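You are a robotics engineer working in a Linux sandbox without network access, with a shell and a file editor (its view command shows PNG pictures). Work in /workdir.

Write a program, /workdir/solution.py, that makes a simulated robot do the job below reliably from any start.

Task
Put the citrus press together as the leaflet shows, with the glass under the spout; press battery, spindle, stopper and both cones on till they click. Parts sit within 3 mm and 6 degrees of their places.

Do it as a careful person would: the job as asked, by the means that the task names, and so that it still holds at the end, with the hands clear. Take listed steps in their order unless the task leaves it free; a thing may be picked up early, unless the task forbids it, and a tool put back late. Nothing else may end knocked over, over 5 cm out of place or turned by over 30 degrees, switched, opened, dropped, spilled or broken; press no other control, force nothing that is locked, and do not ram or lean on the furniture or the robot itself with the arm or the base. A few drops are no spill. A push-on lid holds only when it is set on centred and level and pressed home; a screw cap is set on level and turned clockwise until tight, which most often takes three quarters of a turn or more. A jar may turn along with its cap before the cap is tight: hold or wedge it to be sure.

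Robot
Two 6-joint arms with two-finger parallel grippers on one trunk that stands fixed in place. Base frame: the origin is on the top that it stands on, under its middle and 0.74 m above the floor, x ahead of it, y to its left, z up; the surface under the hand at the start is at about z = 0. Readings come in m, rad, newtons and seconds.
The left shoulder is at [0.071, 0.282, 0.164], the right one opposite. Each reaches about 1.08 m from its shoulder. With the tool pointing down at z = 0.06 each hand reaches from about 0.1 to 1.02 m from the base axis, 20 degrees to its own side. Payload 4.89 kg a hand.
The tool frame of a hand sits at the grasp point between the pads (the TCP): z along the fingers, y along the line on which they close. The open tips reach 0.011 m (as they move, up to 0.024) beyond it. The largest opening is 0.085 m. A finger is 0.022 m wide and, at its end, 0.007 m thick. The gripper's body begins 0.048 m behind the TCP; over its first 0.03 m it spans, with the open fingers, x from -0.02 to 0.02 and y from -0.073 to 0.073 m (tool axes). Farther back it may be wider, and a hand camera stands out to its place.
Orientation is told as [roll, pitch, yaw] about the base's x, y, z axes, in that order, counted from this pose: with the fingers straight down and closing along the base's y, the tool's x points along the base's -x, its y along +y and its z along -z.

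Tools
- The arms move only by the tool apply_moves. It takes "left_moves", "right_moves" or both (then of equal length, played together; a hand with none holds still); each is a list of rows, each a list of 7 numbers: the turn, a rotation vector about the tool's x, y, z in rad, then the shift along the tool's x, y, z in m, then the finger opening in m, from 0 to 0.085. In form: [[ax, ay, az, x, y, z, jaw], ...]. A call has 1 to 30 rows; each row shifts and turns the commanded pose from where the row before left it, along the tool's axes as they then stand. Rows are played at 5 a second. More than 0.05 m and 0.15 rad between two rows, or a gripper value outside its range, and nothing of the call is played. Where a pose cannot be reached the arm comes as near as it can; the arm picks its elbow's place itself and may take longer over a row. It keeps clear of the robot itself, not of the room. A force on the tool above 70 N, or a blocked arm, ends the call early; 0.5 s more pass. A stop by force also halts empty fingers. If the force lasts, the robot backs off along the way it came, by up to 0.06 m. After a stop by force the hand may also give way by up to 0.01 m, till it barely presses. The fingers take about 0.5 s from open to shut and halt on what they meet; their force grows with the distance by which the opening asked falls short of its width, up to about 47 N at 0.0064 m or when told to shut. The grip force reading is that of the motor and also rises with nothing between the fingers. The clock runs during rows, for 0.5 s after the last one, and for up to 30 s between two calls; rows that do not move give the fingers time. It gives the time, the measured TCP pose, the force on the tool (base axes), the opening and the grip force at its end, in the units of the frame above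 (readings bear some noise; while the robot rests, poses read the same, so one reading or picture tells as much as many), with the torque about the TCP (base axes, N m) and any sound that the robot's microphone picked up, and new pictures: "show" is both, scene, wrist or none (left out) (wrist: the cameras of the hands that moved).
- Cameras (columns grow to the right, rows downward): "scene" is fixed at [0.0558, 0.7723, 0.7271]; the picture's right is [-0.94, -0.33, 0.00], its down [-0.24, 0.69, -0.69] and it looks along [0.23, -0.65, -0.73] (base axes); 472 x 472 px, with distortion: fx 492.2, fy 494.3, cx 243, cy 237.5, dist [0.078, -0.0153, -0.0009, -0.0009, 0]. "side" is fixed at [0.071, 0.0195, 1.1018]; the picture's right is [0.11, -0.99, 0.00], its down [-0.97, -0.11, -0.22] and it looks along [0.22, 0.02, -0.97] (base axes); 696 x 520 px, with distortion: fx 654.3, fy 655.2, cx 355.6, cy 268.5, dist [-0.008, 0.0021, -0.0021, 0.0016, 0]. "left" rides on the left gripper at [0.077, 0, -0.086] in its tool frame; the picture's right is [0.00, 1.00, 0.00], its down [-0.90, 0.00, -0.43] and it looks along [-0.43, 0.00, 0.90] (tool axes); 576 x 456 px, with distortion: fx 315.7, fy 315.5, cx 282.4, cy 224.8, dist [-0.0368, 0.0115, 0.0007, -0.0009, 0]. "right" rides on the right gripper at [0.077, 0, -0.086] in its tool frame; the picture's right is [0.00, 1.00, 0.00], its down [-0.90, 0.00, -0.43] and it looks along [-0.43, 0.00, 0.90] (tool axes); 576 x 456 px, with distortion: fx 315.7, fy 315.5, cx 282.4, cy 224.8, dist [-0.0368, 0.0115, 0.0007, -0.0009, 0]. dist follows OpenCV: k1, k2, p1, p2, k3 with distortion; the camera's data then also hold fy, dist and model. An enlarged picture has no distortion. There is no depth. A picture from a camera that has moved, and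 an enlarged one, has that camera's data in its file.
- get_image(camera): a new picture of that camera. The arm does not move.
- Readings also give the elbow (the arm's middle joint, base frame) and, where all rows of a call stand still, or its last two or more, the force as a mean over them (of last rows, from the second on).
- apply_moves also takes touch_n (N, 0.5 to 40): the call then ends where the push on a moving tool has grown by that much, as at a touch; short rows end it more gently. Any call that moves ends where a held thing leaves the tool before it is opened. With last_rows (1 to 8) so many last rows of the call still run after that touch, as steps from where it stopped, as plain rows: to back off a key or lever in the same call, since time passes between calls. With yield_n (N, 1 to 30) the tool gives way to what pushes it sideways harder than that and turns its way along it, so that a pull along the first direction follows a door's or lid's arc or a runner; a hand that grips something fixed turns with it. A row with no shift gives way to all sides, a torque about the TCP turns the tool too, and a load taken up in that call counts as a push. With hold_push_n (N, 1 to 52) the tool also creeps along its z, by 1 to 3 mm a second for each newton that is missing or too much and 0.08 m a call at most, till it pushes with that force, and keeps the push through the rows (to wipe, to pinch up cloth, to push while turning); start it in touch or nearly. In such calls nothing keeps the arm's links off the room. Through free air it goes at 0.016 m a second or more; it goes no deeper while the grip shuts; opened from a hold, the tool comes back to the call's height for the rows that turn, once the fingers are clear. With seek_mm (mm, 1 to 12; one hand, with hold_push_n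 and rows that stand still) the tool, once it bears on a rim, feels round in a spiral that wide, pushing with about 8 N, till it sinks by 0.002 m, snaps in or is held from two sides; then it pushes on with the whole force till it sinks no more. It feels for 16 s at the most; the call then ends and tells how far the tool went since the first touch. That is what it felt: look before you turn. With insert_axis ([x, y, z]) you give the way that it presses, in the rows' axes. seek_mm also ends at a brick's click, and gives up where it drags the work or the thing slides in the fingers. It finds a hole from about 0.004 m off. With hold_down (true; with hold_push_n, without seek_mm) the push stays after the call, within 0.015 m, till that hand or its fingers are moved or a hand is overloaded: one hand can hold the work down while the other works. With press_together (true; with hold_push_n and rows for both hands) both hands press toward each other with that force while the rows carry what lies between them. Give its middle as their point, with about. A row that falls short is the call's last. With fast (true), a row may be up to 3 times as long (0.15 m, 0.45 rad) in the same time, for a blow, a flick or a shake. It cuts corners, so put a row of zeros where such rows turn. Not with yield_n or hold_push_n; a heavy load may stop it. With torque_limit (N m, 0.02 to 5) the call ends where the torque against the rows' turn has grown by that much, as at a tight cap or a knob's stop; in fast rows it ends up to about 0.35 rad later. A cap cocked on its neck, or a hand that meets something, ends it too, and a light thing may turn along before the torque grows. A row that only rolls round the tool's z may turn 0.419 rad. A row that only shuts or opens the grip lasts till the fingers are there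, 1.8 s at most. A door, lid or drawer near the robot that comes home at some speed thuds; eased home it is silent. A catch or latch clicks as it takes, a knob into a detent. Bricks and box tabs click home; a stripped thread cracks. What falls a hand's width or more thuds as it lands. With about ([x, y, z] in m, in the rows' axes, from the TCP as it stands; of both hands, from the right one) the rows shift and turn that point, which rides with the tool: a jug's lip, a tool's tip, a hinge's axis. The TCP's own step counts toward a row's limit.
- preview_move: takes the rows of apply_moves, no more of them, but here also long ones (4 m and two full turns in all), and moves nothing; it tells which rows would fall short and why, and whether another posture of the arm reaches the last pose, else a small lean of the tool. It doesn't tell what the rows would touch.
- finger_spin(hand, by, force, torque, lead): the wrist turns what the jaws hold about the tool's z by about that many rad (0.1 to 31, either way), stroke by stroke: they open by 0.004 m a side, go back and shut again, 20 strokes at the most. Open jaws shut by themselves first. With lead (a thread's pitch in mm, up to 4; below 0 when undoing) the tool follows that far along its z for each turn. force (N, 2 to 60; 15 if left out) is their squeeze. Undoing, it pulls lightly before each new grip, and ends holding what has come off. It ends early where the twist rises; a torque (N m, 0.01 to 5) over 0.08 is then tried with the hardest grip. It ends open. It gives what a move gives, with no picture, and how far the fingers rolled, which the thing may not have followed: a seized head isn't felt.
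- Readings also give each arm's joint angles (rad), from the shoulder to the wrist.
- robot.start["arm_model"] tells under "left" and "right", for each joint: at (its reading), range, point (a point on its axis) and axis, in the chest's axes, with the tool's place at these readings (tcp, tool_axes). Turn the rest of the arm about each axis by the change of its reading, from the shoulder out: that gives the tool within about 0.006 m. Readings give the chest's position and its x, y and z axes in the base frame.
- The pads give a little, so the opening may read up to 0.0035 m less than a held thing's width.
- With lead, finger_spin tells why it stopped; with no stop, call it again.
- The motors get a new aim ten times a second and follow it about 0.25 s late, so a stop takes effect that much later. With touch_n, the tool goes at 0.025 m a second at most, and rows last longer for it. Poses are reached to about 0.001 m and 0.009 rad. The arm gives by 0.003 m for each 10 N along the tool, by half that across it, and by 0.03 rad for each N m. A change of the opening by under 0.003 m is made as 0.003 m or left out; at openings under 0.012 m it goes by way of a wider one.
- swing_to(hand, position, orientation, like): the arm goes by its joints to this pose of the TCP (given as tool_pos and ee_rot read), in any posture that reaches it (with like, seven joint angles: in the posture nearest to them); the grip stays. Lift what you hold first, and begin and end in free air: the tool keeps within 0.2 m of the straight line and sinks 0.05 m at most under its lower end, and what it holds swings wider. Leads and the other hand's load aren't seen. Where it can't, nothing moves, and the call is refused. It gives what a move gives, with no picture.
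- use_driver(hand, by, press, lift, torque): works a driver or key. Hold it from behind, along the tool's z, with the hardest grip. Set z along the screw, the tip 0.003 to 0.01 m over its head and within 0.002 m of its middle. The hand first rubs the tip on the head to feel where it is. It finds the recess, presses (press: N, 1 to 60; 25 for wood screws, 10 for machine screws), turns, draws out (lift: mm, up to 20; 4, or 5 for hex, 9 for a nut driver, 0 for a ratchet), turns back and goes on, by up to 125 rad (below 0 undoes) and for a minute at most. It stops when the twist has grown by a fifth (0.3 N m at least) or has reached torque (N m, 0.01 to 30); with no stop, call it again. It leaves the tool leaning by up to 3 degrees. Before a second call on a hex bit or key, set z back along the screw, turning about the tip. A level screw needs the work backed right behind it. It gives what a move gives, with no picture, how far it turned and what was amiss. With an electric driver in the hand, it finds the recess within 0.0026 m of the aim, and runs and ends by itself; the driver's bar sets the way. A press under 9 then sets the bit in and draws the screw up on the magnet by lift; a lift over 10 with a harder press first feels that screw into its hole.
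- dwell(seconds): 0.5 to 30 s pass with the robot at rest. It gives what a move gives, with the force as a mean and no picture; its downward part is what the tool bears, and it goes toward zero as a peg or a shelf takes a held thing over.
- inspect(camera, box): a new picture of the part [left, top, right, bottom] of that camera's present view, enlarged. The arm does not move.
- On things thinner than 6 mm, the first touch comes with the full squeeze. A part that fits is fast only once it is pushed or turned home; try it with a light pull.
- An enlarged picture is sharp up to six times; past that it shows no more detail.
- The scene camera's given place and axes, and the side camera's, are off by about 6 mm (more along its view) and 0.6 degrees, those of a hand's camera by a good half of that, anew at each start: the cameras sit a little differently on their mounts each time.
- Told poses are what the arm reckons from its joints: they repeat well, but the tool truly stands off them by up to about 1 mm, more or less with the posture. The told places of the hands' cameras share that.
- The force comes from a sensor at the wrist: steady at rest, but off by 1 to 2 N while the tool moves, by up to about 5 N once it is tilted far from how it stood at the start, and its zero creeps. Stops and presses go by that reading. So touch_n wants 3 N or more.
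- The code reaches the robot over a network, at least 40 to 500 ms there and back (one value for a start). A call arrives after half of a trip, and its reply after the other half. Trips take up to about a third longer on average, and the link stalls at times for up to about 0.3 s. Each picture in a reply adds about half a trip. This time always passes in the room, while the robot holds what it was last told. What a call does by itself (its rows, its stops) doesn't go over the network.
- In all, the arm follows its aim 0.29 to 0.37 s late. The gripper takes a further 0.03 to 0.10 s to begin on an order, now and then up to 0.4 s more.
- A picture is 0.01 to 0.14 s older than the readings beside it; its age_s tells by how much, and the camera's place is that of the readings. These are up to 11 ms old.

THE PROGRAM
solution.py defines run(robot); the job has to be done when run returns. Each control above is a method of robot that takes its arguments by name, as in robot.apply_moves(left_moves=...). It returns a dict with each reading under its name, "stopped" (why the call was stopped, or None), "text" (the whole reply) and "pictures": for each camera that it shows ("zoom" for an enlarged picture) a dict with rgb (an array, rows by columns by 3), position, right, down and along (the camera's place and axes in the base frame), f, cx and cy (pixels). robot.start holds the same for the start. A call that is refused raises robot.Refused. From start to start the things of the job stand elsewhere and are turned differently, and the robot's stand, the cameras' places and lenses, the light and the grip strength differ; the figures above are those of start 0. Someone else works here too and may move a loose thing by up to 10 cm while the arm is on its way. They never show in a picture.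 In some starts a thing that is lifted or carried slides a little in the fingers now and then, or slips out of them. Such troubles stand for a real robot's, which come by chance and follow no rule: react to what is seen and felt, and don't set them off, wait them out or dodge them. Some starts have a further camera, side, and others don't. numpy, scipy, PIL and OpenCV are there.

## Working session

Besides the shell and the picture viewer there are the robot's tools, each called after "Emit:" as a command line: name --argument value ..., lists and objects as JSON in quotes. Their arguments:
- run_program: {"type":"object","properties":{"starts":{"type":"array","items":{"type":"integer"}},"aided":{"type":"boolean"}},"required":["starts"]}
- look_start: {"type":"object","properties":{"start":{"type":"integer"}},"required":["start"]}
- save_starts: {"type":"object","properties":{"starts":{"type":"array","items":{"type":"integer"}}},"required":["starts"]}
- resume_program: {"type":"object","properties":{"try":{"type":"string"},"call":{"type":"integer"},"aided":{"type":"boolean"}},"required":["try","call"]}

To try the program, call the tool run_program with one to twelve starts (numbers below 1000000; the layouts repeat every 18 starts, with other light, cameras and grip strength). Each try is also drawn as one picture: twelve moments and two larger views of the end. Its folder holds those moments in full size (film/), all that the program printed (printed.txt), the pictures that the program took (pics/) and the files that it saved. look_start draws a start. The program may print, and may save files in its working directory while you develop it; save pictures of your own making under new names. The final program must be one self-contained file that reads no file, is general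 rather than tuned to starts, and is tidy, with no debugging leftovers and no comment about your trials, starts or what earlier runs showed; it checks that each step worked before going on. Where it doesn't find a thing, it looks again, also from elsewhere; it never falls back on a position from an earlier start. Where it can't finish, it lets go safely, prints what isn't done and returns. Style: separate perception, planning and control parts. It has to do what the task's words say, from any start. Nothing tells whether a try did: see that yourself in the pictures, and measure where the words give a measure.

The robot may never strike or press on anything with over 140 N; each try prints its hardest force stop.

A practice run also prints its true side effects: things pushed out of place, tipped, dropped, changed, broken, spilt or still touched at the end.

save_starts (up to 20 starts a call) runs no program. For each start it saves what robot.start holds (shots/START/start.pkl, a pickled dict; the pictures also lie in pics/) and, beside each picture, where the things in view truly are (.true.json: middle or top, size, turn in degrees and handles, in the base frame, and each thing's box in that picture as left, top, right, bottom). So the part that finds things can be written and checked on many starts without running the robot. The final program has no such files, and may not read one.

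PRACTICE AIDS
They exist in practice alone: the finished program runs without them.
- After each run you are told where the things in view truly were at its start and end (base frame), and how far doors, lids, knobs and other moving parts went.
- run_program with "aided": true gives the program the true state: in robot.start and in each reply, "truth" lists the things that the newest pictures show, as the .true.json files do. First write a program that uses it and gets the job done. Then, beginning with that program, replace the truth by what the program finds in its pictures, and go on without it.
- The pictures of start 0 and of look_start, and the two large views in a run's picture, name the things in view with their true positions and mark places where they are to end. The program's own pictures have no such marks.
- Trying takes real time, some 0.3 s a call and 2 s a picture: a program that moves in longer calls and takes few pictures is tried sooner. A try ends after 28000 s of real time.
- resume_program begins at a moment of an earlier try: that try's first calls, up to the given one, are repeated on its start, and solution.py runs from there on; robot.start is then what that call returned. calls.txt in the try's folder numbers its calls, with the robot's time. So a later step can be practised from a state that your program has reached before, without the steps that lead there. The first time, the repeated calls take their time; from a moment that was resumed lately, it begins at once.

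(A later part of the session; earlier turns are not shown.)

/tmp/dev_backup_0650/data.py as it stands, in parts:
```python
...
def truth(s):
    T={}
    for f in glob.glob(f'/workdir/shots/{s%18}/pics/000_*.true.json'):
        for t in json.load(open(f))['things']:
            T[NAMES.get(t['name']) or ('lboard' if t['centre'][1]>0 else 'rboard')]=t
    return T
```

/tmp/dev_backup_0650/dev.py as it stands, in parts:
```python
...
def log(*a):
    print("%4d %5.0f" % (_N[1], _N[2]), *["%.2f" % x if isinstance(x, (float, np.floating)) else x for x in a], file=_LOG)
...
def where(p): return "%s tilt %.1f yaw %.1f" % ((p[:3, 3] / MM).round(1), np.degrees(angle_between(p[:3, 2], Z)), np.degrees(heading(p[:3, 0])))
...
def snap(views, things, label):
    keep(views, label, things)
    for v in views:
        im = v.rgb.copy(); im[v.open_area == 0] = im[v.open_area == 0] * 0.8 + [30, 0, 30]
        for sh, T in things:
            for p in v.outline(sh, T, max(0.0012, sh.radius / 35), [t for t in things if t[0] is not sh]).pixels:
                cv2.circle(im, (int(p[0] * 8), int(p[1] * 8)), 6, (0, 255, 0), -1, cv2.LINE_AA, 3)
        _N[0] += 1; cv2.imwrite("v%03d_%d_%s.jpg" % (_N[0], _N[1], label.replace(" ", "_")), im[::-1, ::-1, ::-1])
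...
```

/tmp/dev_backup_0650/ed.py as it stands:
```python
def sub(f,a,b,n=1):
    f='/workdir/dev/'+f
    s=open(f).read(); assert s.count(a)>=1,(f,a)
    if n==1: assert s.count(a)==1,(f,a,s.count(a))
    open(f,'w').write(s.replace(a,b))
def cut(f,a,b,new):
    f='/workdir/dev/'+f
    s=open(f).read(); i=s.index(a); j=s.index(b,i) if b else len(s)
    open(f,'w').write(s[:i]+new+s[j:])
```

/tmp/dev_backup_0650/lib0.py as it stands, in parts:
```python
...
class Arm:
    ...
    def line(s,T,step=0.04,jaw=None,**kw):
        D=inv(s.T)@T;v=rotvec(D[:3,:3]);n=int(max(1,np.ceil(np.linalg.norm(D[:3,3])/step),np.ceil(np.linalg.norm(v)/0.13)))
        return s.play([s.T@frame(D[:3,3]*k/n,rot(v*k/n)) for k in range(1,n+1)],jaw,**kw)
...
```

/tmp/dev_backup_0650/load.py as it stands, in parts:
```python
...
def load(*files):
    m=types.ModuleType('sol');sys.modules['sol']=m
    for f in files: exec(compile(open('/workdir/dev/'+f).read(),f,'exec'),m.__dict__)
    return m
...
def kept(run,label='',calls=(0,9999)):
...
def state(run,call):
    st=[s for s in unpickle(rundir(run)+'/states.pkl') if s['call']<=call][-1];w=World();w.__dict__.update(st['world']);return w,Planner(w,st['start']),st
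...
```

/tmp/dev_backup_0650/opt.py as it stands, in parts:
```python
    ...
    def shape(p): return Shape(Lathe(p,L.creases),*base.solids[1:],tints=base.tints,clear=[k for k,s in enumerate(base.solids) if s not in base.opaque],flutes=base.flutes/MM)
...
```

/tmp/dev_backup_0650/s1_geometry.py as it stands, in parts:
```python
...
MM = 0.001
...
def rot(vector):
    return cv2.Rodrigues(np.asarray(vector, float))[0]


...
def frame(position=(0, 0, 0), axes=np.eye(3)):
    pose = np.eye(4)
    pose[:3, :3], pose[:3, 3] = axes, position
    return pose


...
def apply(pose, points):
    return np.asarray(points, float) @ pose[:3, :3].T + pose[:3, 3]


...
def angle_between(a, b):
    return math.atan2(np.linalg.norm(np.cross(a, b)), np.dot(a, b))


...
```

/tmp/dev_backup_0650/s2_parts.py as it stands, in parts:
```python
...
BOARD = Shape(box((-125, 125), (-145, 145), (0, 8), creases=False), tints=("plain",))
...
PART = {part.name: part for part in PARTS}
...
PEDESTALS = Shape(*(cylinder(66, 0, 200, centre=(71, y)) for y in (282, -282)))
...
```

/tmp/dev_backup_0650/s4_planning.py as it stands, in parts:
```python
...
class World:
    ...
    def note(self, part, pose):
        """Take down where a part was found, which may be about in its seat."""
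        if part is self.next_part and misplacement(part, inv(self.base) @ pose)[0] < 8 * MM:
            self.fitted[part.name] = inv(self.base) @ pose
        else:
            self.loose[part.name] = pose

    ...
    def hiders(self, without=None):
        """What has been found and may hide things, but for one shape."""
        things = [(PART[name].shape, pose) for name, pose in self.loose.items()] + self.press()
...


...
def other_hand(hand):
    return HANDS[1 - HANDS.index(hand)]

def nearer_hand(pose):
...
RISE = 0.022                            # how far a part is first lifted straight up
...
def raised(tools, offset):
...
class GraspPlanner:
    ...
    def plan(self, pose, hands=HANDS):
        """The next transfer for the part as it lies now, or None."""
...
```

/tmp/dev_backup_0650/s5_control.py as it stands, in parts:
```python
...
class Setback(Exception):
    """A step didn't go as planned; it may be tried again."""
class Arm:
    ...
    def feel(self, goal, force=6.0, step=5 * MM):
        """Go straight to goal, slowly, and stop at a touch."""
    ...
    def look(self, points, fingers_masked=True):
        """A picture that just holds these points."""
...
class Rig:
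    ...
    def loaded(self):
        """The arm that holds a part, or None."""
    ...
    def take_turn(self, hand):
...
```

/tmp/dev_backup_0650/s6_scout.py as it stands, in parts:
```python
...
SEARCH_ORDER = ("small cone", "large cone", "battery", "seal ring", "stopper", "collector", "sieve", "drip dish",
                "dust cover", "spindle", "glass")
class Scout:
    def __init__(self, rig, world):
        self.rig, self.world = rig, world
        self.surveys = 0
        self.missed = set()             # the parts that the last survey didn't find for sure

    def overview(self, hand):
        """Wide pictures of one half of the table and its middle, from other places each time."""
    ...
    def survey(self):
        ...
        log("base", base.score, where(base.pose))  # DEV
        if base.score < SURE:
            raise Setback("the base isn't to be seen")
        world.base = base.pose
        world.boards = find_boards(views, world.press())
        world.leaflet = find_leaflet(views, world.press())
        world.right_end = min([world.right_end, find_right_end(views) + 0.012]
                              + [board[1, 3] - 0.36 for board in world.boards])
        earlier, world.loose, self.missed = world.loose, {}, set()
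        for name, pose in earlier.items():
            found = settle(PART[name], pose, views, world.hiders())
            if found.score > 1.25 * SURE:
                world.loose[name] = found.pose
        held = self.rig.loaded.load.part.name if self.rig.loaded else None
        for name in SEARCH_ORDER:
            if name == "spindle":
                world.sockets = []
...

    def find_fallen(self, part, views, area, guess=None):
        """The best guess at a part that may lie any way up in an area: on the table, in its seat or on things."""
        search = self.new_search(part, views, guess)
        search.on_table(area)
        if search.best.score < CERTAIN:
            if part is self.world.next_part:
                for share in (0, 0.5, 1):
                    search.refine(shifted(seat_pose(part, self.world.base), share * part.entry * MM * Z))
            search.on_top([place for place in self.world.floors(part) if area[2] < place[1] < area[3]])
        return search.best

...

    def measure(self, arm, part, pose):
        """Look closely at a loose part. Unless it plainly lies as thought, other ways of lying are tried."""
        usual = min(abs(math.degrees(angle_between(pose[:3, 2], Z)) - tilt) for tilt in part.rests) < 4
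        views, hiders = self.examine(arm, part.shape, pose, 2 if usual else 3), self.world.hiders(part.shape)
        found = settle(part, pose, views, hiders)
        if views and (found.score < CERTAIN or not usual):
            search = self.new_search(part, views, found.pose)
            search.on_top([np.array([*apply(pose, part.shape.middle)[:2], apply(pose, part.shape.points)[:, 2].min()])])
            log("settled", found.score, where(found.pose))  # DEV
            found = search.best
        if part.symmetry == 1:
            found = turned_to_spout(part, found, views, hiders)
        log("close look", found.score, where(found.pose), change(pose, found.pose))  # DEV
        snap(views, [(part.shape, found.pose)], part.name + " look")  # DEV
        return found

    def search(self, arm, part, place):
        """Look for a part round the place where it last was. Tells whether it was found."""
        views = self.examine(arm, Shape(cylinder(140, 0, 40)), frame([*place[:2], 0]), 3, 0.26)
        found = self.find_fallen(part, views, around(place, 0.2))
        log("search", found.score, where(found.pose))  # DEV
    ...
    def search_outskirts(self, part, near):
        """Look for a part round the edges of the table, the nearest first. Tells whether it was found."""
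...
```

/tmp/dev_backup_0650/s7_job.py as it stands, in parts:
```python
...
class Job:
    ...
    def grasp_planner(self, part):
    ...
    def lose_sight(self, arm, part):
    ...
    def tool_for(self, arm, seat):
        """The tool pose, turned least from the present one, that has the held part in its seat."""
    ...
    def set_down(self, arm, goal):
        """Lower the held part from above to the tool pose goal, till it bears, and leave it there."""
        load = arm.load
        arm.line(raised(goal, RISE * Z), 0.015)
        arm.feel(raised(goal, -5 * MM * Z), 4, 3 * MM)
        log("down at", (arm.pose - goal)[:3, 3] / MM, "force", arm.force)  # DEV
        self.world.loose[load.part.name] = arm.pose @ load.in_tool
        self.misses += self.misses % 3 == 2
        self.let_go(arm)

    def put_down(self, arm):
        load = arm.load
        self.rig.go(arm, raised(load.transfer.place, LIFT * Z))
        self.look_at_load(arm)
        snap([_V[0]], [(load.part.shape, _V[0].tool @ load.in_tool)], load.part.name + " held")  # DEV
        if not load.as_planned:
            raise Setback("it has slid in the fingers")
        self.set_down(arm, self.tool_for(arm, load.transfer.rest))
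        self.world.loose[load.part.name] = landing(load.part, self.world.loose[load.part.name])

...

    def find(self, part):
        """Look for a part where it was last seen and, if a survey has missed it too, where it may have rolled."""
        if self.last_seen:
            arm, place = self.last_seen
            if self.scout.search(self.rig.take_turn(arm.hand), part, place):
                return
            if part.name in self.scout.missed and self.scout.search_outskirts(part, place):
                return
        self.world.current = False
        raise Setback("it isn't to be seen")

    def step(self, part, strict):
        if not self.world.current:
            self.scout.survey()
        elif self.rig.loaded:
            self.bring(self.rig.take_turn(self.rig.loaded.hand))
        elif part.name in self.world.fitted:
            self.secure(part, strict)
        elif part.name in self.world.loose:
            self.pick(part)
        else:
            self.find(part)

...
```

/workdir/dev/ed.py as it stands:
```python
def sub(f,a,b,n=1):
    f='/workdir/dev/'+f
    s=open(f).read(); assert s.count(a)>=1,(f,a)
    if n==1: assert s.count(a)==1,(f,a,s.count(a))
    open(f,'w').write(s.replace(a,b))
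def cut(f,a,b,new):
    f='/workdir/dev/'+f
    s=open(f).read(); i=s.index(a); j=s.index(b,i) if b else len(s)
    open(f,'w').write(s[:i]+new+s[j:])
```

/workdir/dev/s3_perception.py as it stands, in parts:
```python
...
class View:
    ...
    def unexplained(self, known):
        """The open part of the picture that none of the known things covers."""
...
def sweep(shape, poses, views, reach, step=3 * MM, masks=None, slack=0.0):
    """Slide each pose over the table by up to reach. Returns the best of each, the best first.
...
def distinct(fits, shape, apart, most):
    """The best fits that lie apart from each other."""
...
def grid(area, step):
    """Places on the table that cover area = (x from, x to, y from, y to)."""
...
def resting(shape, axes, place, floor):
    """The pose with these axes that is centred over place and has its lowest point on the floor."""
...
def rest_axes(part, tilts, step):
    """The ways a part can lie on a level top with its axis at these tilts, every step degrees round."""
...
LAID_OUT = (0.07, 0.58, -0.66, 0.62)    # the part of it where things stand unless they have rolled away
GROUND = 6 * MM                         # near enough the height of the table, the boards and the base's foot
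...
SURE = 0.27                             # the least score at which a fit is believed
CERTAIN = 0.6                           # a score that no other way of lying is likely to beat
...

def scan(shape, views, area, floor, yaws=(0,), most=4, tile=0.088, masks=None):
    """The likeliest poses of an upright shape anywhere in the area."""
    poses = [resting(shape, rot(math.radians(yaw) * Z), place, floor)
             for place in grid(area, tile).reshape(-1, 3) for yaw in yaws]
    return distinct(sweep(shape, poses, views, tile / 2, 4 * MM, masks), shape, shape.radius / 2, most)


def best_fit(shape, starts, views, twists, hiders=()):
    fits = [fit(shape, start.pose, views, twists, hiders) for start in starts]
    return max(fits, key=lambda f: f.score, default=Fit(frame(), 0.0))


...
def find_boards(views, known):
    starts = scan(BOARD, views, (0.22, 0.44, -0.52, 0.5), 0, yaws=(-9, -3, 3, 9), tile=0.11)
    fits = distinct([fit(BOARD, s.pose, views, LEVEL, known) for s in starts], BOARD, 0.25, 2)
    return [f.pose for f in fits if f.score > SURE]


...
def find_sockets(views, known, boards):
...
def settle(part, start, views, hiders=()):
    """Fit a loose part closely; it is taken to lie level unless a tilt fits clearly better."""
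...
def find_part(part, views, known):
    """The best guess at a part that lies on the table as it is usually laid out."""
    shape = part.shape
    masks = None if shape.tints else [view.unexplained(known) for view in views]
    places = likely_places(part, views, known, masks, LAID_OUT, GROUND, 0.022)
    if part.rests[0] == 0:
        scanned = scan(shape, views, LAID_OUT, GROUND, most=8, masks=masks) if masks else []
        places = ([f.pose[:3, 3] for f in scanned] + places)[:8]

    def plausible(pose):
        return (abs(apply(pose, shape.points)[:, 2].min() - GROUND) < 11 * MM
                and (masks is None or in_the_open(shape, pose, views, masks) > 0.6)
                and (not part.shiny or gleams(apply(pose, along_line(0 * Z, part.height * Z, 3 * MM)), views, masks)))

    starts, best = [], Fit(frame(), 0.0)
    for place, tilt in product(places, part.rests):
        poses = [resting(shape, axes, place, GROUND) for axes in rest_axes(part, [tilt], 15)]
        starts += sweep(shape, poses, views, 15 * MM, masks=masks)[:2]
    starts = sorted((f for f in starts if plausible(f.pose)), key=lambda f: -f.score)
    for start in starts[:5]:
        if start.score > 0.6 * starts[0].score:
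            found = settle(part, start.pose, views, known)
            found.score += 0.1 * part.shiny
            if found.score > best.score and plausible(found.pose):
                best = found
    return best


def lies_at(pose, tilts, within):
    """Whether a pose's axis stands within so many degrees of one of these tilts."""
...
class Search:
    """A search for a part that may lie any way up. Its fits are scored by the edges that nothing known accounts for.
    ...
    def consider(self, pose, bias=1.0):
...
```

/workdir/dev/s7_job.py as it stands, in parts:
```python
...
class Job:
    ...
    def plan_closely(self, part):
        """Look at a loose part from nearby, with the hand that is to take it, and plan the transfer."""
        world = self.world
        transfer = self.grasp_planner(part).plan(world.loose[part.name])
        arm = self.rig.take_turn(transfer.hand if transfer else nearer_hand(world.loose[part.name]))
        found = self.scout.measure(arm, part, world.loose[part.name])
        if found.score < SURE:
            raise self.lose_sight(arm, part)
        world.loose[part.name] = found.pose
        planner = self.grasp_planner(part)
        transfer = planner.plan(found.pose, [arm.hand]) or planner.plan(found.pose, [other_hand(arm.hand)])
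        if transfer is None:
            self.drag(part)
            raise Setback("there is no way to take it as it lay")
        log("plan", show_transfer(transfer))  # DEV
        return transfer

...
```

```bash
cd /workdir; cat > /tmp/e2.py <<'E'
from ed import *
f='s3_perception.py'
cut(f,'def scan(shape','def best_fit(','''def scan(shape, views, area, floor, ways=(np.eye(3),), most=4, tile=0.088, masks=None):
    """The likeliest poses of a shape with one of these sets of axes, anywhere in the area."""
    poses = [resting(shape, axes, place, floor) for place in grid(area, tile).reshape(-1, 3) for axes in ways]
    return distinct(sweep(shape, poses, views, tile / 2, 4 * MM, masks), shape, shape.radius / 2, most)


''')
sub(f,'''    starts = scan(BOARD, views, (0.22, 0.44, -0.52, 0.5), 0, yaws=(-9, -3, 3, 9), tile=0.11)
''','''    ways = [rot(yaw * Z) for yaw in np.radians([-9, -3, 3, 9])]
    starts = scan(BOARD, views, (0.22, 0.44, -0.52, 0.5), 0, ways, tile=0.11)
''')
E
dev/r /tmp/e2.py
cat > dev/g4.py <<'E'
from load import *
for run in sys.argv[1:]:
    K=kept(run,'survey')[0];V=K['views'];w,pl,st=state(run,K['call'])
    T=np.array(truth(int(run.split('start')[1]))['glass']['centre'])
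    p=PART['glass'];w.loose.pop('glass',None);known=w.hiders()
    masks=[v.unexplained(known) for v in V]
    for ways in (rest_axes(p,[0],60),rest_axes(p,[0,14],60),rest_axes(p,[0,88.5],30)):
        t0=time.time();sc=scan(p.shape,V,LAID_OUT,GROUND,ways,masks=masks,most=12);t1=time.time()
        ok=[np.linalg.norm(apply(f.pose,p.shape.middle)[:2]-T[:2])<0.02 for f in sc]
        print(run,' '.join(('*' if o else '')+'%d'%(100*s.score) for s,o in zip(sc[:9],ok)),'%.1f'%(t1-t0),flush=True)
E
dev/r g4.py 042_start112 039_start94 042_start111; python3 - <<'E'
import glob,json
for s in range(18):
    T={}
    for f in glob.glob(f'/workdir/shots/{s}/pics/000_*.true.json'):
        for t in json.load(open(f))['things']: T[t['name']]=t
    print(s,[(n,t['tilt']) for n,t in T.items() if t.get('tilt') and 3<t['tilt']<80])
E
```

```text
042_start112 20 18 18 *17 16 16 16 15 15 1.0
042_start112 30 *26 23 21 21 20 20 18 18 4.3
042_start112 28 28 25 24 24 23 23 22 22 8.9
039_start94 *28 22 22 20 20 18 18 17 17 1.4
039_start94 *41 26 24 23 22 22 22 22 22 6.3
039_start94 30 29 28 *28 28 27 26 25 25 12.1
042_start111 *31 24 20 20 16 16 16 16 16 1.3
042_start111 *31 27 24 20 19 19 19 18 17 5.6
042_start111 *31 29 28 27 26 24 24 24 24 10.6
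0 [('seal ring', 20)]
1 []
2 [('seal ring', 24)]
3 []
4 [('juice glass', 18), ('seal ring', 19)]
5 []
6 [('drip dish', 13), ('seal ring', 19), ('battery', 77)]
7 []
8 []
9 [('drip dish', 15)]
10 [('drip dish', 11)]
11 [('large cone', 13)]
12 [('seal ring', 20)]
13 [('seal ring', 20)]
14 [('small cone', 17)]
15 [('seal ring', 24)]
16 []
17 []
```

```bash
cd /workdir; cat > /tmp/e3.py <<'E'
from ed import *
f='s3_perception.py'
sub(f,'''        scanned = scan(shape, views, LAID_OUT, GROUND, most=8, masks=masks) if masks else []
''','''        leans = [np.eye(3)] + [rot(0.25 * rot(k * np.pi / 3 * Z) @ X) for k in range(6)]    # on the edge of a board
        scanned = scan(shape, views, LAID_OUT, GROUND, leans, most=6, masks=masks) if masks else []
''')
sub(f,'''        places = ([f.pose[:3, 3] for f in scanned] + places)[:8]
''','''        places = ([apply(f.pose, shape.middle) for f in scanned] + places)[:8]
''')
f='s6_scout.py'
sub(f,'''        self.missed = set()             # the parts that the last survey didn't find for sure
''','''        self.missed = set()             # the parts that the last survey didn't find
        self.refuted = defaultdict(list)    # name: places where a close look didn't find that part
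''')
cut(f,'''        earlier, world.loose, self.missed''','''    def find_fallen(''','''        doubtful = self.find_loose(views)
        for part in doubtful if not self.rig.loaded else ():
            if not self.measure(self.rig.take_turn(nearer_hand(world.loose[part.name])), part):
                del world.loose[part.name]
                self.missed.add(part.name)
        world.current = self.surveys > 1 or not self.missed

    def find_loose(self, views):
        """Take down where the views of a survey show the loose parts. Returns those that want a closer look."""
        world, doubtful = self.world, []
        earlier, world.loose, self.missed = world.loose, {}, set()
        for name, pose in earlier.items():
            found = settle(PART[name], pose, views, world.hiders())
            if found.score > 1.25 * SURE:
                world.loose[name] = found.pose
        held = self.rig.loaded.load.part.name if self.rig.loaded else None
        for name in SEARCH_ORDER:
            if name == "spindle":       # it would be mistaken for one of them
                world.sockets = []
                world.sockets = find_sockets(views, world.hiders(), world.boards)
            if name == held or name in world.loose or name in world.fitted:
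                continue
            found = find_part(PART[name], views, world.hiders())
            plain = self.surveys == 1 and found.score > 1.25 * SURE
            if not plain:
                found = self.find_fallen(PART[name], views, LAID_OUT, found.pose)
            log(name, found.score, where(found.pose))  # DEV
            if found.score < 0.7 * SURE:
                self.missed.add(name)
                continue
            world.note(PART[name], found.pose)
            if not plain and found.score < CERTAIN and name in world.loose:
                doubtful.append(PART[name])
        return doubtful

    def new_search(self, part, views, guess=None):
        known = [*self.world.hiders(part.shape), (PEDESTALS, frame())]
        search = Search(part, views, known, self.world.boards, self.refuted[part.name])
        if guess is not None:
            search.consider(guess, 1.1)
        return search

''')
sub(f,'''    def measure(self, arm, part, pose):
        """Look closely at a loose part. Unless it plainly lies as thought, other ways of lying are tried."""
        usual = min(abs(math.degrees(angle_between(pose[:3, 2], Z)) - tilt) for tilt in part.rests) < 4
''','''    def measure(self, arm, part):
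        """Look closely at a loose part and take down how it lies. Tells whether it is there at all.

        Unless it plainly lies as thought, other ways of lying are tried.
        """
        pose = self.world.loose[part.name]
        usual = lies_at(pose, part.rests, 4)
''')
sub(f,'''        snap(views, [(part.shape, found.pose)], part.name + " look")  # DEV
        return found
''','''        snap(views, [(part.shape, found.pose)], part.name + " look")  # DEV
        if found.score < SURE:
            self.refuted[part.name].append(apply(pose, part.shape.middle))
            return False
        self.world.loose[part.name] = found.pose
        return True
''')
f='s7_job.py'
sub(f,'''        found = self.scout.measure(arm, part, world.loose[part.name])
        if found.score < SURE:
            raise self.lose_sight(arm, part)
        world.loose[part.name] = found.pose
        planner = self.grasp_planner(part)
        transfer = planner.plan(found.pose, [arm.hand]) or planner.plan(found.pose, [other_hand(arm.hand)])
''','''        if not self.scout.measure(arm, part):
            raise self.lose_sight(arm, part)
        planner, pose = self.grasp_planner(part), world.loose[part.name]
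        transfer = planner.plan(pose, [arm.hand]) or planner.plan(pose, [other_hand(arm.hand)])
''')
E
dev/r /tmp/e3.py; sed -n 1,40p dev/s1_geometry.py; cat dev/dev.py
```

```text
"""Puts the citrus press together in the leaflet's order, with the glass under the spout.

Perception fits models of the parts to the edges in the hand cameras' pictures. Planning chooses the hand, the
grasp and a free way, with a rest on the table where one grasp won't do. Control feels each part into its seat
and presses it till it clicks, if it does. The job checks every step and tries again after a setback.
"""

import math
from dataclasses import dataclass, replace
from functools import cache, cached_property
from itertools import product

import cv2
import numpy as np
from scipy.optimize import least_squares
from scipy.spatial.transform import Rotation

# ======================================================================================
# Geometry: poses and solids
# ======================================================================================

MM = 0.001
X, Y, Z = np.eye(3)
DOWN = np.diag([-1.0, 1.0, -1.0])       # tool axes with the fingers straight down
HANDS = ("left", "right")


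def rot(vector):
    return cv2.Rodrigues(np.asarray(vector, float))[0]


def rotvec(matrix):
    return Rotation.from_matrix(matrix).as_rotvec()


def unit(v):
    v = np.asarray(v, float)
    return v / np.maximum(np.linalg.norm(v, axis=-1, keepdims=True), 1e-12)




import pickle, os, time as _time
np.set_printoptions(precision=2, suppress=True, linewidth=170)
_LOG = open("log.txt", "w", buffering=1); _TR = open("trace.txt", "w", buffering=1); _N = [0, 0, 0.0]; _V = [None]; _T0 = _time.time()
_KEPT = open("kept.pkl", "wb"); _CK = open("states.pkl", "wb"); _RESUME = None  # RESUME
class Counting:
    def __init__(s, robot):
        s.robot = robot; s.start = robot.start; s.Refused = robot.Refused; s.reply = {k: v for k, v in robot.start.items() if k.startswith(("left_", "right_"))}
        global _RESUME
        if _RESUME:
            def off(r):
                st = next(st for st in reversed(unpickle(r[0] + "/states.pkl")) if st["call"] == r[1])
                return sum(np.abs(np.array(st["reply"][k]) - robot.start[k]).sum() for k in ("left_joint angles", "right_joint angles")) if "left_tool_pos" in robot.start else (0 if st.get("blind", r[-1] == "?") else 1)
            _RESUME = min(_RESUME, key=off); print("resuming", _RESUME)
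            s.saved = next(st for st in reversed(unpickle(_RESUME[0] + "/states.pkl")) if st["call"] == _RESUME[1])
            s.start = {**s.saved["start"], **{k: v for k, v in robot.start.items() if k != "pictures"}}; _N[1] = _RESUME[1]
            if "left_tool_pos" not in robot.start: s.start.update(s.saved["reply"])
    def __getattr__(s, k):
        def call(**a):
            r = getattr(s.robot, k)(**a); _N[1] += 1
            if "left_tool_pos" in r: s.reply = {k: v for k, v in r.items() if k.startswith(("left_", "right_"))}
            return r
        return call
def unpickle(f):
    out = []
    with open(f, "rb") as h:
        try:
            while True: out.append(pickle.load(h))
        except (EOFError, pickle.UnpicklingError): return out
def checkpoint(job):
    robot = job.rig.arms["left"].robot; arms = {}
    for h, a in job.rig.arms.items():
        l = a.load
        arms[h] = dict(mount=a.mount.pose, anchored=a.mount.anchored, jaw=a.jaw, aim=a.aim, load=l and dict(
            name=l.part.name, in_tool=l.in_tool, grasped=l.grasped, planned=l.planned,
            transfer={**l.transfer.__dict__, "grip": l.part.grips.index(l.transfer.grip)}))
    start = {k: v for k, v in robot.start.items() if k != "pictures"}
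    start["pictures"] = {h: {**robot.start["pictures"][h], "rgb": np.zeros(robot.start["pictures"][h]["rgb"].shape[:2] + (0,))} for h in HANDS}
    pickle.dump(dict(call=_N[1], start=start, reply=getattr(robot, "reply", {}), world=job.world.__dict__, arms=arms, done=job.done, surveys=job.scout.surveys,
                     last=job.last_seen and (job.last_seen[0].hand, job.last_seen[1])), _CK); _CK.flush(); log("@")
def restore(job):
    if not _RESUME: return
    st = job.rig.arms["left"].robot.saved; job.world.__dict__.update(st["world"]); job.done = set(st["done"]); job.scout.surveys = st["surveys"]
    job.last_seen = st["last"] and (job.rig.arms[st["last"][0]], st["last"][1]); job.rig.unfold = lambda: None
    for h, d in st["arms"].items():
        a = job.rig.arms[h]; a.mount.pose, a.mount.anchored, a.jaw, a.aim = d["mount"], d["anchored"], d["jaw"], d["aim"]; l = d["load"]
        if l:
            p = PART[l["name"]]
            a.load = Load(p, Transfer(**{**l["transfer"], "grip": p.grips[l["transfer"]["grip"]]}), l["in_tool"], l.get("grasped", l["in_tool"]), l["planned"])
    if _RESUME[2]:
        globals()["PARTS"] = PARTS[:[p.name for p in PARTS].index(_RESUME[2]) + 1]
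def log(*a):
    print("%4d %5.0f" % (_N[1], _N[2]), *["%.2f" % x if isinstance(x, (float, np.floating)) else x for x in a], file=_LOG)
def trace(arm, rows, options, reply):
    _N[2] = reply["time"]
    extra = {k: v for k, v in reply.items() if not k.startswith(("left", "right", "chest", "stopped ")) and k not in ("text", "pictures", "time", "truth") and v is not None}
    if "stopped" in extra: extra["stopped"] = extra["stopped"].replace("the force on the tool changed by as much as was asked; the commanded pose now lies on the row's line, as far along as the tool got", "touch")
    print(_N[1], arm.hand, len(rows), {k: v for k, v in options.items() if k != "insert_axis"}, "jaw %.1f open %.1f grip %.0f" % (arm.jaw / MM, arm.opening / MM, reply[arm.hand + "_grip_force"]),
          "pos", arm.pose[:3, 3] / MM, "err", (arm.pose - arm.aim)[:3, 3] / MM, "F", arm.force, extra or "", file=_TR)
    if not reply["stopped"] and gap(arm.aim, arm.pose)[0] > 0.012: print("   TEXT", reply["text"][:900].replace("\n", " | "), "ROWS", np.array(rows)[:6].round(3).tolist(), file=_TR)
def where(p): return "%s tilt %.1f yaw %.1f" % ((p[:3, 3] / MM).round(1), np.degrees(angle_between(p[:3, 2], Z)), np.degrees(heading(p[:3, 0])))
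def change(a, b): return "d%s r%s" % (((b - a)[:3, 3] / MM).round(1), np.degrees(rotvec(b[:3, :3] @ a[:3, :3].T)).round(1))
def show_transfer(t): return "%s %.1f w%d open %.0f tilt %.0f/%.0f %s" % (t.hand, t.cost, t.grip.width, t.opening / MM, np.degrees(np.arccos(min(1, -t.pick[2, 2]))), np.degrees(np.arccos(min(1, -t.place[2, 2]))), "seat" if t.rest is None else "rest " + where(t.rest))
def keep(views, label, things=()):
    pickle.dump(dict(label=label, call=_N[1], things=[(next((p.name for p in PART.values() if p.shape is s), "base" if s is BASE else "?"), T) for s, T in things],
                     views=[dict(png=cv2.imencode(".png", v.rgb)[1], f=v.focal, c=v.centre, mount=v.mount.pose, tool=v.tool, open=cv2.imencode(".png", v.open_area)[1]) for v in views]), _KEPT); _KEPT.flush()
def snap(views, things, label):
    keep(views, label, things)
    for v in views:
        im = v.rgb.copy(); im[v.open_area == 0] = im[v.open_area == 0] * 0.8 + [30, 0, 30]
        for sh, T in things:
            for p in v.outline(sh, T, max(0.0012, sh.radius / 35), [t for t in things if t[0] is not sh]).pixels:
                cv2.circle(im, (int(p[0] * 8), int(p[1] * 8)), 6, (0, 255, 0), -1, cv2.LINE_AA, 3)
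        _N[0] += 1; cv2.imwrite("v%03d_%d_%s.jpg" % (_N[0], _N[1], label.replace(" ", "_")), im[::-1, ::-1, ::-1])
def finish_dev(job):
    log("real time", _time.time() - _T0)
```

```bash
cd /workdir; cat > /tmp/e4.py <<'E'
from ed import *
sub('s1_geometry.py','import math\nfrom dataclasses','import math\nfrom collections import defaultdict\nfrom dataclasses')
f='s6_scout.py'
sub(f,'''        self.missed = set()             # the parts that the last survey didn't find
        self.refuted = defaultdict(list)    # name: places where a close look didn't find that part
''','''        self.missed = set()                 # the parts that the last survey didn't find for sure
        self.refuted = defaultdict(list)    # name: places where a close look didn't find that part
''')
cut(f,'''        doubtful = self.find_loose(views)''','''    def new_search(''','''        self.find_loose(views)
        if not self.rig.loaded:
            self.confirm_guesses()
        world.current = self.surveys > 1 or not self.missed

    def find_loose(self, views):
        """Take down where the views of a survey show the loose parts."""
        world = self.world
        earlier, world.loose, self.missed = world.loose, {}, set()
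        for name, pose in earlier.items():
            found = settle(PART[name], pose, views, world.hiders())
            if found.score > 1.25 * SURE:
                world.loose[name] = found.pose
        held = self.rig.loaded.load.part.name if self.rig.loaded else None
        for name in SEARCH_ORDER:
            if name == "spindle":
                world.sockets = []
                world.sockets = find_sockets(views, world.hiders(), world.boards)
            if name != held and name not in world.loose and name not in world.fitted:
                found = find_part(PART[name], views, world.hiders())
                if self.surveys > 1 or found.score < 1.25 * SURE:
                    found = self.find_fallen(PART[name], views, LAID_OUT, found.pose)
                    if found.score < CERTAIN:
                        self.missed.add(name)
                log(name, found.score, where(found.pose))  # DEV
                if found.score > 0.7 * SURE:
                    world.note(PART[name], found.pose)

    def confirm_guesses(self):
        """Look closely where a survey has only guessed at parts, and forget those that aren't there."""
        for name in sorted(self.missed & set(self.world.loose)):
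            if self.measure(self.rig.take_turn(nearer_hand(self.world.loose[name])), PART[name]):
                self.missed.remove(name)
            else:
                del self.world.loose[name]

''')
f='s7_job.py'
sub(f,'''        arm.line(raised(goal, RISE * Z), 0.015)
        arm.feel(raised(goal, -5 * MM * Z), 4, 3 * MM)
''','''        arm.feel(raised(goal, -5 * MM * Z), 4, 3 * MM)
''')
sub(f,'''        self.set_down(arm, self.tool_for(arm, load.transfer.rest))
''','''        above, goal = arm.aim, self.tool_for(arm, load.transfer.rest)
        if arm.feel(raised(goal, RISE * Z)):
            arm.line(above, 0.012)
            self.world.current = False
            raise Setback("it met something on its way down")
        self.set_down(arm, goal)
''')
cut(f,'''    def find(self, part):''','''    def step(self''','''    def find(self, part):
        """Look for a part where it was last seen and, if a survey has missed it too, where it may have rolled."""
        arm, place = self.last_seen or (None, self.world.base[:3, 3])
        if arm and self.scout.search(self.rig.take_turn(arm.hand), part, place):
            return
        if part.name in self.scout.missed and self.scout.search_outskirts(part, place):
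            return
        self.world.current = False
        raise Setback("it isn't to be seen")

''')
E
dev/r /tmp/e4.py; grep -n "def lifted" -A8 dev/s*.py; grep -n "def raised" -A8 dev/s*.py; grep -n "def put_back" -A8 dev/s7*.py; sed -n 300,562p dev/s4_planning.py
```

```text
dev/s4_planning.py:342:def lifted(tools):
dev/s4_planning.py-343-    """Where a hand has come clear with what it took at these poses."""
dev/s4_planning.py-344-    return raised(backed(tools, APPROACH), RISE * Z)
dev/s4_planning.py-345-
dev/s4_planning.py-346-
dev/s4_planning.py-347-class GraspPlanner:
dev/s4_planning.py-348-    """Chooses the hand, the grasp and, where one grasp won't do, a rest for changing it."""
dev/s4_planning.py-349-
dev/s4_planning.py-350-    def __init__(self, planner, part):
dev/s4_planning.py:338:def raised(tools, offset):
dev/s4_planning.py-339-    return frame(offset) @ tools
dev/s4_planning.py-340-
dev/s4_planning.py-341-
dev/s4_planning.py-342-def lifted(tools):
dev/s4_planning.py-343-    """Where a hand has come clear with what it took at these poses."""
dev/s4_planning.py-344-    return raised(backed(tools, APPROACH), RISE * Z)
dev/s4_planning.py-345-
dev/s4_planning.py-346-
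237:    def put_back(self, arm):
238-        """Leave the held part where it was taken from."""
239-        pick = arm.load.transfer.pick
240-        self.rig.go(arm, lifted(pick))
241-        self.set_down(arm, pick)
242-
243-    # ---- making sure of it
244-
245-    def press_home(self, part):
    return pose @ np.array([frame(axes=rot(math.radians(angle) * Z))
                            for angle in range(0, 360, 360 // part.symmetry if part.symmetry else step)])


def nearest_alike(part, pose, like):
    """Of the poses in which a part looks as it does in this one, the one that is turned least from another."""
    if part.symmetry:
        return min(alike_poses(part, pose), key=lambda option: gap(option, like)[1])
    return frame(pose[:3, 3], rot(turn_between(like[:3, 2], pose[:3, 2])) @ like[:3, :3])


def drop_offset(part, tool, seat):
    """From its seat to where a part is let go, for a tool pose that holds it in that seat."""
    aside, up = part.drop or (0, 0)
    closing = tool[:3, 1]
    return (aside * np.sign((tool - seat)[:3, 3] @ closing) * closing + up * Z) * MM


def way_in(part, base):
    """Offsets from its seat at which a part stops on its way in: high above, hovering, just clear."""
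    outward = base[:3, :3] @ unit([*part.seat[:2], 0])
    clear = (part.entry + 2) * MM
    high = max(clear + 0.045, 0.165 - part.seat[2] * MM if not outward.any() else 0.07)
    return high * Z + 0.025 * outward, (clear + 0.008) * Z + 0.004 * outward, clear * Z


def landing(part, pose):
    """How a part ends up that is let go at a pose on the table: from a slant it topples onto its foot."""
    if not part.topples or pose[2, 2] > 0.99:
        return pose
    points = apply(pose, part.shape.points)
    return turned(pose, turn_between(pose[:3, 2], Z), points[points[:, 2].argmin()])


def backed(tools, distance):
    return tools @ frame(-distance * Z)


def raised(tools, offset):
    return frame(offset) @ tools


def lifted(tools):
    """Where a hand has come clear with what it took at these poses."""
    return raised(backed(tools, APPROACH), RISE * Z)


class GraspPlanner:
    """Chooses the hand, the grasp and, where one grasp won't do, a rest for changing it."""

    def __init__(self, planner, part):
        self.planner, self.world, self.part = planner, planner.world, part
        self.obstacles = self.world.obstacles(without=part.shape)
        self.seatings = {}

    def rate(self, hand, tools, stops, leeway=0.0):
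        """The cost of working at tool poses (depths, turns); infinite where something is in the way.

        stops: the poses passed, each as a shift, a distance back along the fingers and an opening.
        leeway: how much of the usual margins may be given up.
        """
        costs = np.where(tools[..., 2, 2] < -0.3, 1.5 * (1 + tools[..., 2, 2]) + 6 * tools[..., 2, 1] ** 2, np.inf)
        for _, tool in (entry for entry in self.world.shunned if entry[0] == hand):
            costs += 1.5 * ((np.linalg.norm((tools - tool)[..., :3, 3], axis=2) < 0.03)
                            & ((tools * tool)[..., :3, :3].sum((2, 3)) > 2.8))
        for shift, back, _ in stops[:1] + stops[-2:]:
            live = np.flatnonzero(np.isfinite(costs[0]))
            if len(live):
                passed = raised(backed(tools[len(tools) // 2, live], back), shift)
                qs, slack = self.planner.posture_slack(hand, passed, self.obstacles)
                strain = 0.3 * ramp(slack, 0.025, 0) + 0.04 * effort(PARKED, qs)
                costs[:, live] += np.where(slack < -3 * leeway, np.inf, strain)
        room = np.full(costs.shape, 2 * MM)
        for shift, back, opening in stops:
            live = np.isfinite(costs) & (room >= -leeway)
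            if live.any():
                passed = raised(backed(tools[live], back), shift)
                slack = self.planner.hand_slack(passed, opening, self.obstacles, most=2 * MM)
                room[live] = np.minimum(room[live], slack)
        return np.where(room < -leeway, np.inf, costs + 1.5 * ramp(room, 2 * MM, 0) - 3 * np.minimum(room, 0) / MM)

    def picks(self, hand, pose, grasps, leeway=0.0):
        """For each of the grasps: the cost of taking the part with it, the tool's pose, the opening."""
        tools, width = alike_poses(self.part, pose) @ grasps.tools[:, None], grasps.grip.width * MM
        best, rows = np.full(tools.shape[:2], np.inf), np.arange(len(tools))
        openings = np.zeros(tools.shape[:2])
        for play, extra in zip(grasps.grip.plays, (0, 0.7, 2)):
            opening = min(width + play * MM, JAW_MAX)
            if best.min() > extra + 1.5:
                costs = extra + self.rate(hand, tools, [
                    (0 * Z, 0, width), (0 * Z, 0, opening), (0 * Z, 0.015, opening), (RISE * Z, 0, width),
                    (0 * Z, APPROACH, opening), (RISE * Z, APPROACH, width)], leeway)
                openings[costs < best], best = opening, np.minimum(best, costs)
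        turns = best.argmin(1)
        return grasps.costs + best[rows, turns], tools[rows, turns], openings[rows, turns]

    def places(self, hand, poses, grasps, offsets, leeway=0.0):
        """For each of the grasps: the cost of leaving the part in one of the poses, and the tool's pose."""
        tools, width, release = poses @ grasps.tools[:, None], grasps.grip.width * MM, grasps.grip.release
        costs = self.rate(hand, tools, [(0 * Z, 0, release), (-0.7 * MM * Z, 0, width), (0 * Z, 0.02, release),
                                        *[(offset, 0, width) for offset in offsets[::-1]], (0 * Z, APPROACH, release)],
                          leeway)
        return costs.min(1), tools[np.arange(len(tools)), costs.argmin(1)]

    def seating(self, hand, grasps):
        if (hand, grasps) not in self.seatings:
            seats = alike_poses(self.part, seat_pose(self.part, self.world.base))
            seats = seats @ frame(drop_offset(self.part, grasps.tools[0], frame()))
            costs, tools = self.places(hand, seats, grasps, way_in(self.part, self.world.base),
                                       2.5 * MM * bool(self.part.drop))
            self.seatings[hand, grasps] = costs + (4 if self.part.clicks else 2) * grasps.lean, tools
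        return self.seatings[hand, grasps]

    def to_seat(self, pose, hands=HANDS, limit=np.inf, leeway=0.0):
        """The best transfer straight to the part's seat that costs less than limit, or None."""
        best = None
        for grasps, hand in product(grasps_of(self.part), hands):
            if grasps.costs.min() + 2 * grasps.lean < limit and grasps.lean < 0.7:
                place_costs, places = self.seating(hand, grasps)
                if (grasps.costs + place_costs).min() < limit:
                    costs, picks, openings = self.picks(hand, pose, grasps, leeway)
                    k = (costs + place_costs).argmin()
                    if costs[k] + place_costs[k] < limit:
                        limit = costs[k] + place_costs[k]
                        best = Transfer(limit, hand, grasps.grip, openings[k], picks[k], places[k])
        return best

    def free_spots(self, near, count=3):
        """Level places with room all round, on a board or on the table."""
        places = grid((0.24, 0.46, -0.48, 0.48), 0.02).reshape(-1, 3)
        room, radius = np.full(len(places), 0.11), self.part.shape.radius
        for shape, pose in self.obstacles:
            if shape is BOARD:
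                edge = polygon_distance(apply(inv(pose), places)[:, :2], shape.solids[0].plan)
                places[edge < 0, 2] = BOARD_TOP
                room[np.abs(edge) < radius + 0.008] = 0
            else:
                room = np.minimum(room, polygon_distance(places[:, :2], hull(apply(pose, shape.points))))
        merit = room - 0.08 * np.linalg.norm(places - near, axis=1) - 0.15 * np.abs(places[:, 0] - 0.34)
        spots = []
        for k in np.argsort(-merit):
            apart = all(np.linalg.norm(places[k] - spot) > 0.07 for spot in spots)
            if len(spots) < count and room[k] > radius + 0.012 and apart:
                spots.append(places[k])
        return spots

    def to_rest(self, takes, rest, limit):
        """The best transfer to a rest that costs less than limit, given the ways to take the part."""
        best = None
        for hand, grasps, costs, picks, openings in takes:
            if costs.min() < limit:
                place_costs, places = self.places(hand, alike_poses(self.part, rest), grasps, [LIFT * Z])
                k = (costs + place_costs).argmin()
                if costs[k] + place_costs[k] < limit:
                    limit = costs[k] + place_costs[k]
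                    best = Transfer(limit, hand, grasps.grip, openings[k], picks[k], places[k],
                                    places[k] @ inv(grasps.tools[k]))
        return best

    def takes(self, pose, hands, leeway=0.0):
        """The ways to take the part, the cheapest first."""
        takes = [(hand, grasps, *self.picks(hand, pose, grasps, leeway))
                 for grasps in grasps_of(self.part) for hand in hands]
        return sorted((take for take in takes if np.isfinite(take[2].min())), key=lambda take: take[2].min())

    def by_a_rest(self, takes, near, further):
        """The best transfer to a rest from which the part can go on, by further rests at most, or None."""
        best, limit = None, np.inf
        spots = self.free_spots(near) if takes else []
        for tilts, spot in product([self.part.stopovers, *([tilt] for tilt in self.part.topples)], spots):
            for axes in rest_axes(self.part, tilts, 45):
                rest = resting(self.part.shape, axes, spot, spot[2])
                onward = self.to_seat(landing(self.part, rest), limit=limit - takes[0][2].min())
                leave = (onward or further) and self.to_rest(takes, rest, limit - onward.cost if onward else np.inf)
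                if leave and not onward and not best:
                    onward = self.by_a_rest(self.takes(landing(self.part, rest), HANDS), spot, further - 1)
                if leave and onward:
                    best, limit = leave, leave.cost + onward.cost
                    best.cost = limit
            if best:
                return best
        return None

    def plan(self, pose, hands=HANDS):
        """The next transfer for the part as it lies now, or None."""
        level = self.world.grounded(self.part, pose)
        for leeway in (0.0, 2 * MM):
            transfer = self.to_seat(level, hands, leeway=leeway)
            if transfer is None:
                takes = self.takes(level, hands, leeway)
                transfer = self.by_a_rest(takes, level[:3, 3], 0) or self.by_a_rest(takes, level[:3, 3], 1)
            if transfer:
                transfer.pick = shifted(transfer.pick, pose[:3, 3] - level[:3, 3])
                return transfer
        return None

    def onward(self, load, seat_allowed):
        """A new transfer for a part as it lies in the hand, or None."""
        old, in_tool = load.transfer, load.in_tool
        if self.part.turns_over and in_tool[2, 2] > 0:
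            in_tool = in_tool @ frame(self.part.height * Z, DOWN)
        grasps = Grasps(old.grip, inv(in_tool)[None], np.zeros(1))
        if seat_allowed:
            costs, places = self.seating(old.hand, grasps)
            if np.isfinite(costs[0]):
                return Transfer(costs[0], old.hand, old.grip, old.opening, old.pick, places[0])
        takes, near = [(old.hand, grasps, grasps.costs, [old.pick], [old.opening])], old.pick[:3, 3]
        return (self.by_a_rest(takes, near, 0) or self.by_a_rest(takes, near, 1)
                or self.into_the_open(takes, old.pick @ in_tool))

    def into_the_open(self, takes, pose):
        """A transfer that leaves the part on a free spot at the slant it has in this pose, or None."""
        for rise, spot in product((0, 3 * MM), self.free_spots(pose[:3, 3])):
            transfer = self.to_rest(takes, resting(self.part.shape, pose[:3, :3], spot, spot[2] + rise), np.inf)
            if transfer:
                return transfer
        return None

    def best_of(self, tools, stops, costs):
        """The hand and the tool pose, out of these with their own costs, that are best to work at, or None."""
        costs = np.array([self.rate(hand, np.array([tools]), stops)[0] for hand in HANDS]) + costs
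        hand, k = np.unravel_index(costs.argmin(), costs.shape)
        return (HANDS[hand], tools[k]) if np.isfinite(costs.min()) else None

    def pressing(self, top, shift=0 * Z):
        """A hand and a tool pose that have the shut fingertips just over a point, with room for a shift, or None."""
        tools, costs = [], []
        for lean, yaw in product((0, 15, -15, 30, -30), range(0, 360, 15)):
            axes = rot(math.radians(yaw) * Z) @ DOWN @ rot(math.radians(lean) * Y)
            tip = np.array([-7 * MM * np.sign(axes[2, 0]) * bool(lean), 3.5 * MM, tip_reach(0)])
            tools.append(frame(top + 5 * MM * Z - axes @ tip, axes))
            costs.append(20 * (1 + axes[2, 2]))
        return self.best_of(tools, [(0 * Z, 0, 0.0), (shift, 0, 0.0), (APPROACH * Z, 0, 0.0)], costs)

    def dragging(self, pose):
        """A hand, a tool pose over a hemmed-in part and the shift that draws it into the open, or None."""
        points, middle = apply(pose, self.part.shape.points), apply(pose, self.part.shape.middle)
        floor = points[:, 2].min()
        line = along_line(np.array([*middle[:2], floor]), middle + self.part.shape.radius * Z, MM)
        top = line[np.flatnonzero(self.part.shape.distance(apply(inv(pose), line)) < 4 * MM).max(initial=0)]
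        walls = [hull(apply(at, shape.points)) for shape, at in self.obstacles
                 if shape is not BOARD or floor < BOARD_TOP / 2]

        def merit(shift):
            room = [min(polygon_distance((points + share * shift)[:, :2], wall).min() for wall in walls)
                    for share in (0.3, 1)]
            return np.minimum(room, 0.03).sum() - 0.1 * abs(middle[0] + shift[0] - 0.34)

        shifts = sorted((rot(angle * Z) @ X * 0.04 for angle in np.radians(range(0, 360, 20))), key=merit)
        for shift in shifts[:-5:-1] if floor < 0.03 else ():
            plan = self.pressing(top, shift)
            if plan:
                return *plan, shift
        return None

    def centring(self, seat, side, wide, narrow):
        """A hand and a tool pose whose fingers, closing from wide to narrow, push a part from this side to its seat."""
        tools, costs = [], []
        for veer, flip in product((0, 15, -15, 30, -30), (0, 180)):
            axes = rot((heading(side) + math.radians(veer + flip + 90)) * Z) @ DOWN
            tools.append(frame(seat[:3, 3] - 0.7 * MM * unit(side) + (tip_reach(narrow) + 2 * MM) * Z, axes))
            costs.append(abs(veer) / 15)
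        return self.best_of(tools, [(0 * Z, 0, narrow), (0 * Z, 0, wide), (LIFT * Z, 0, wide)], costs)
```

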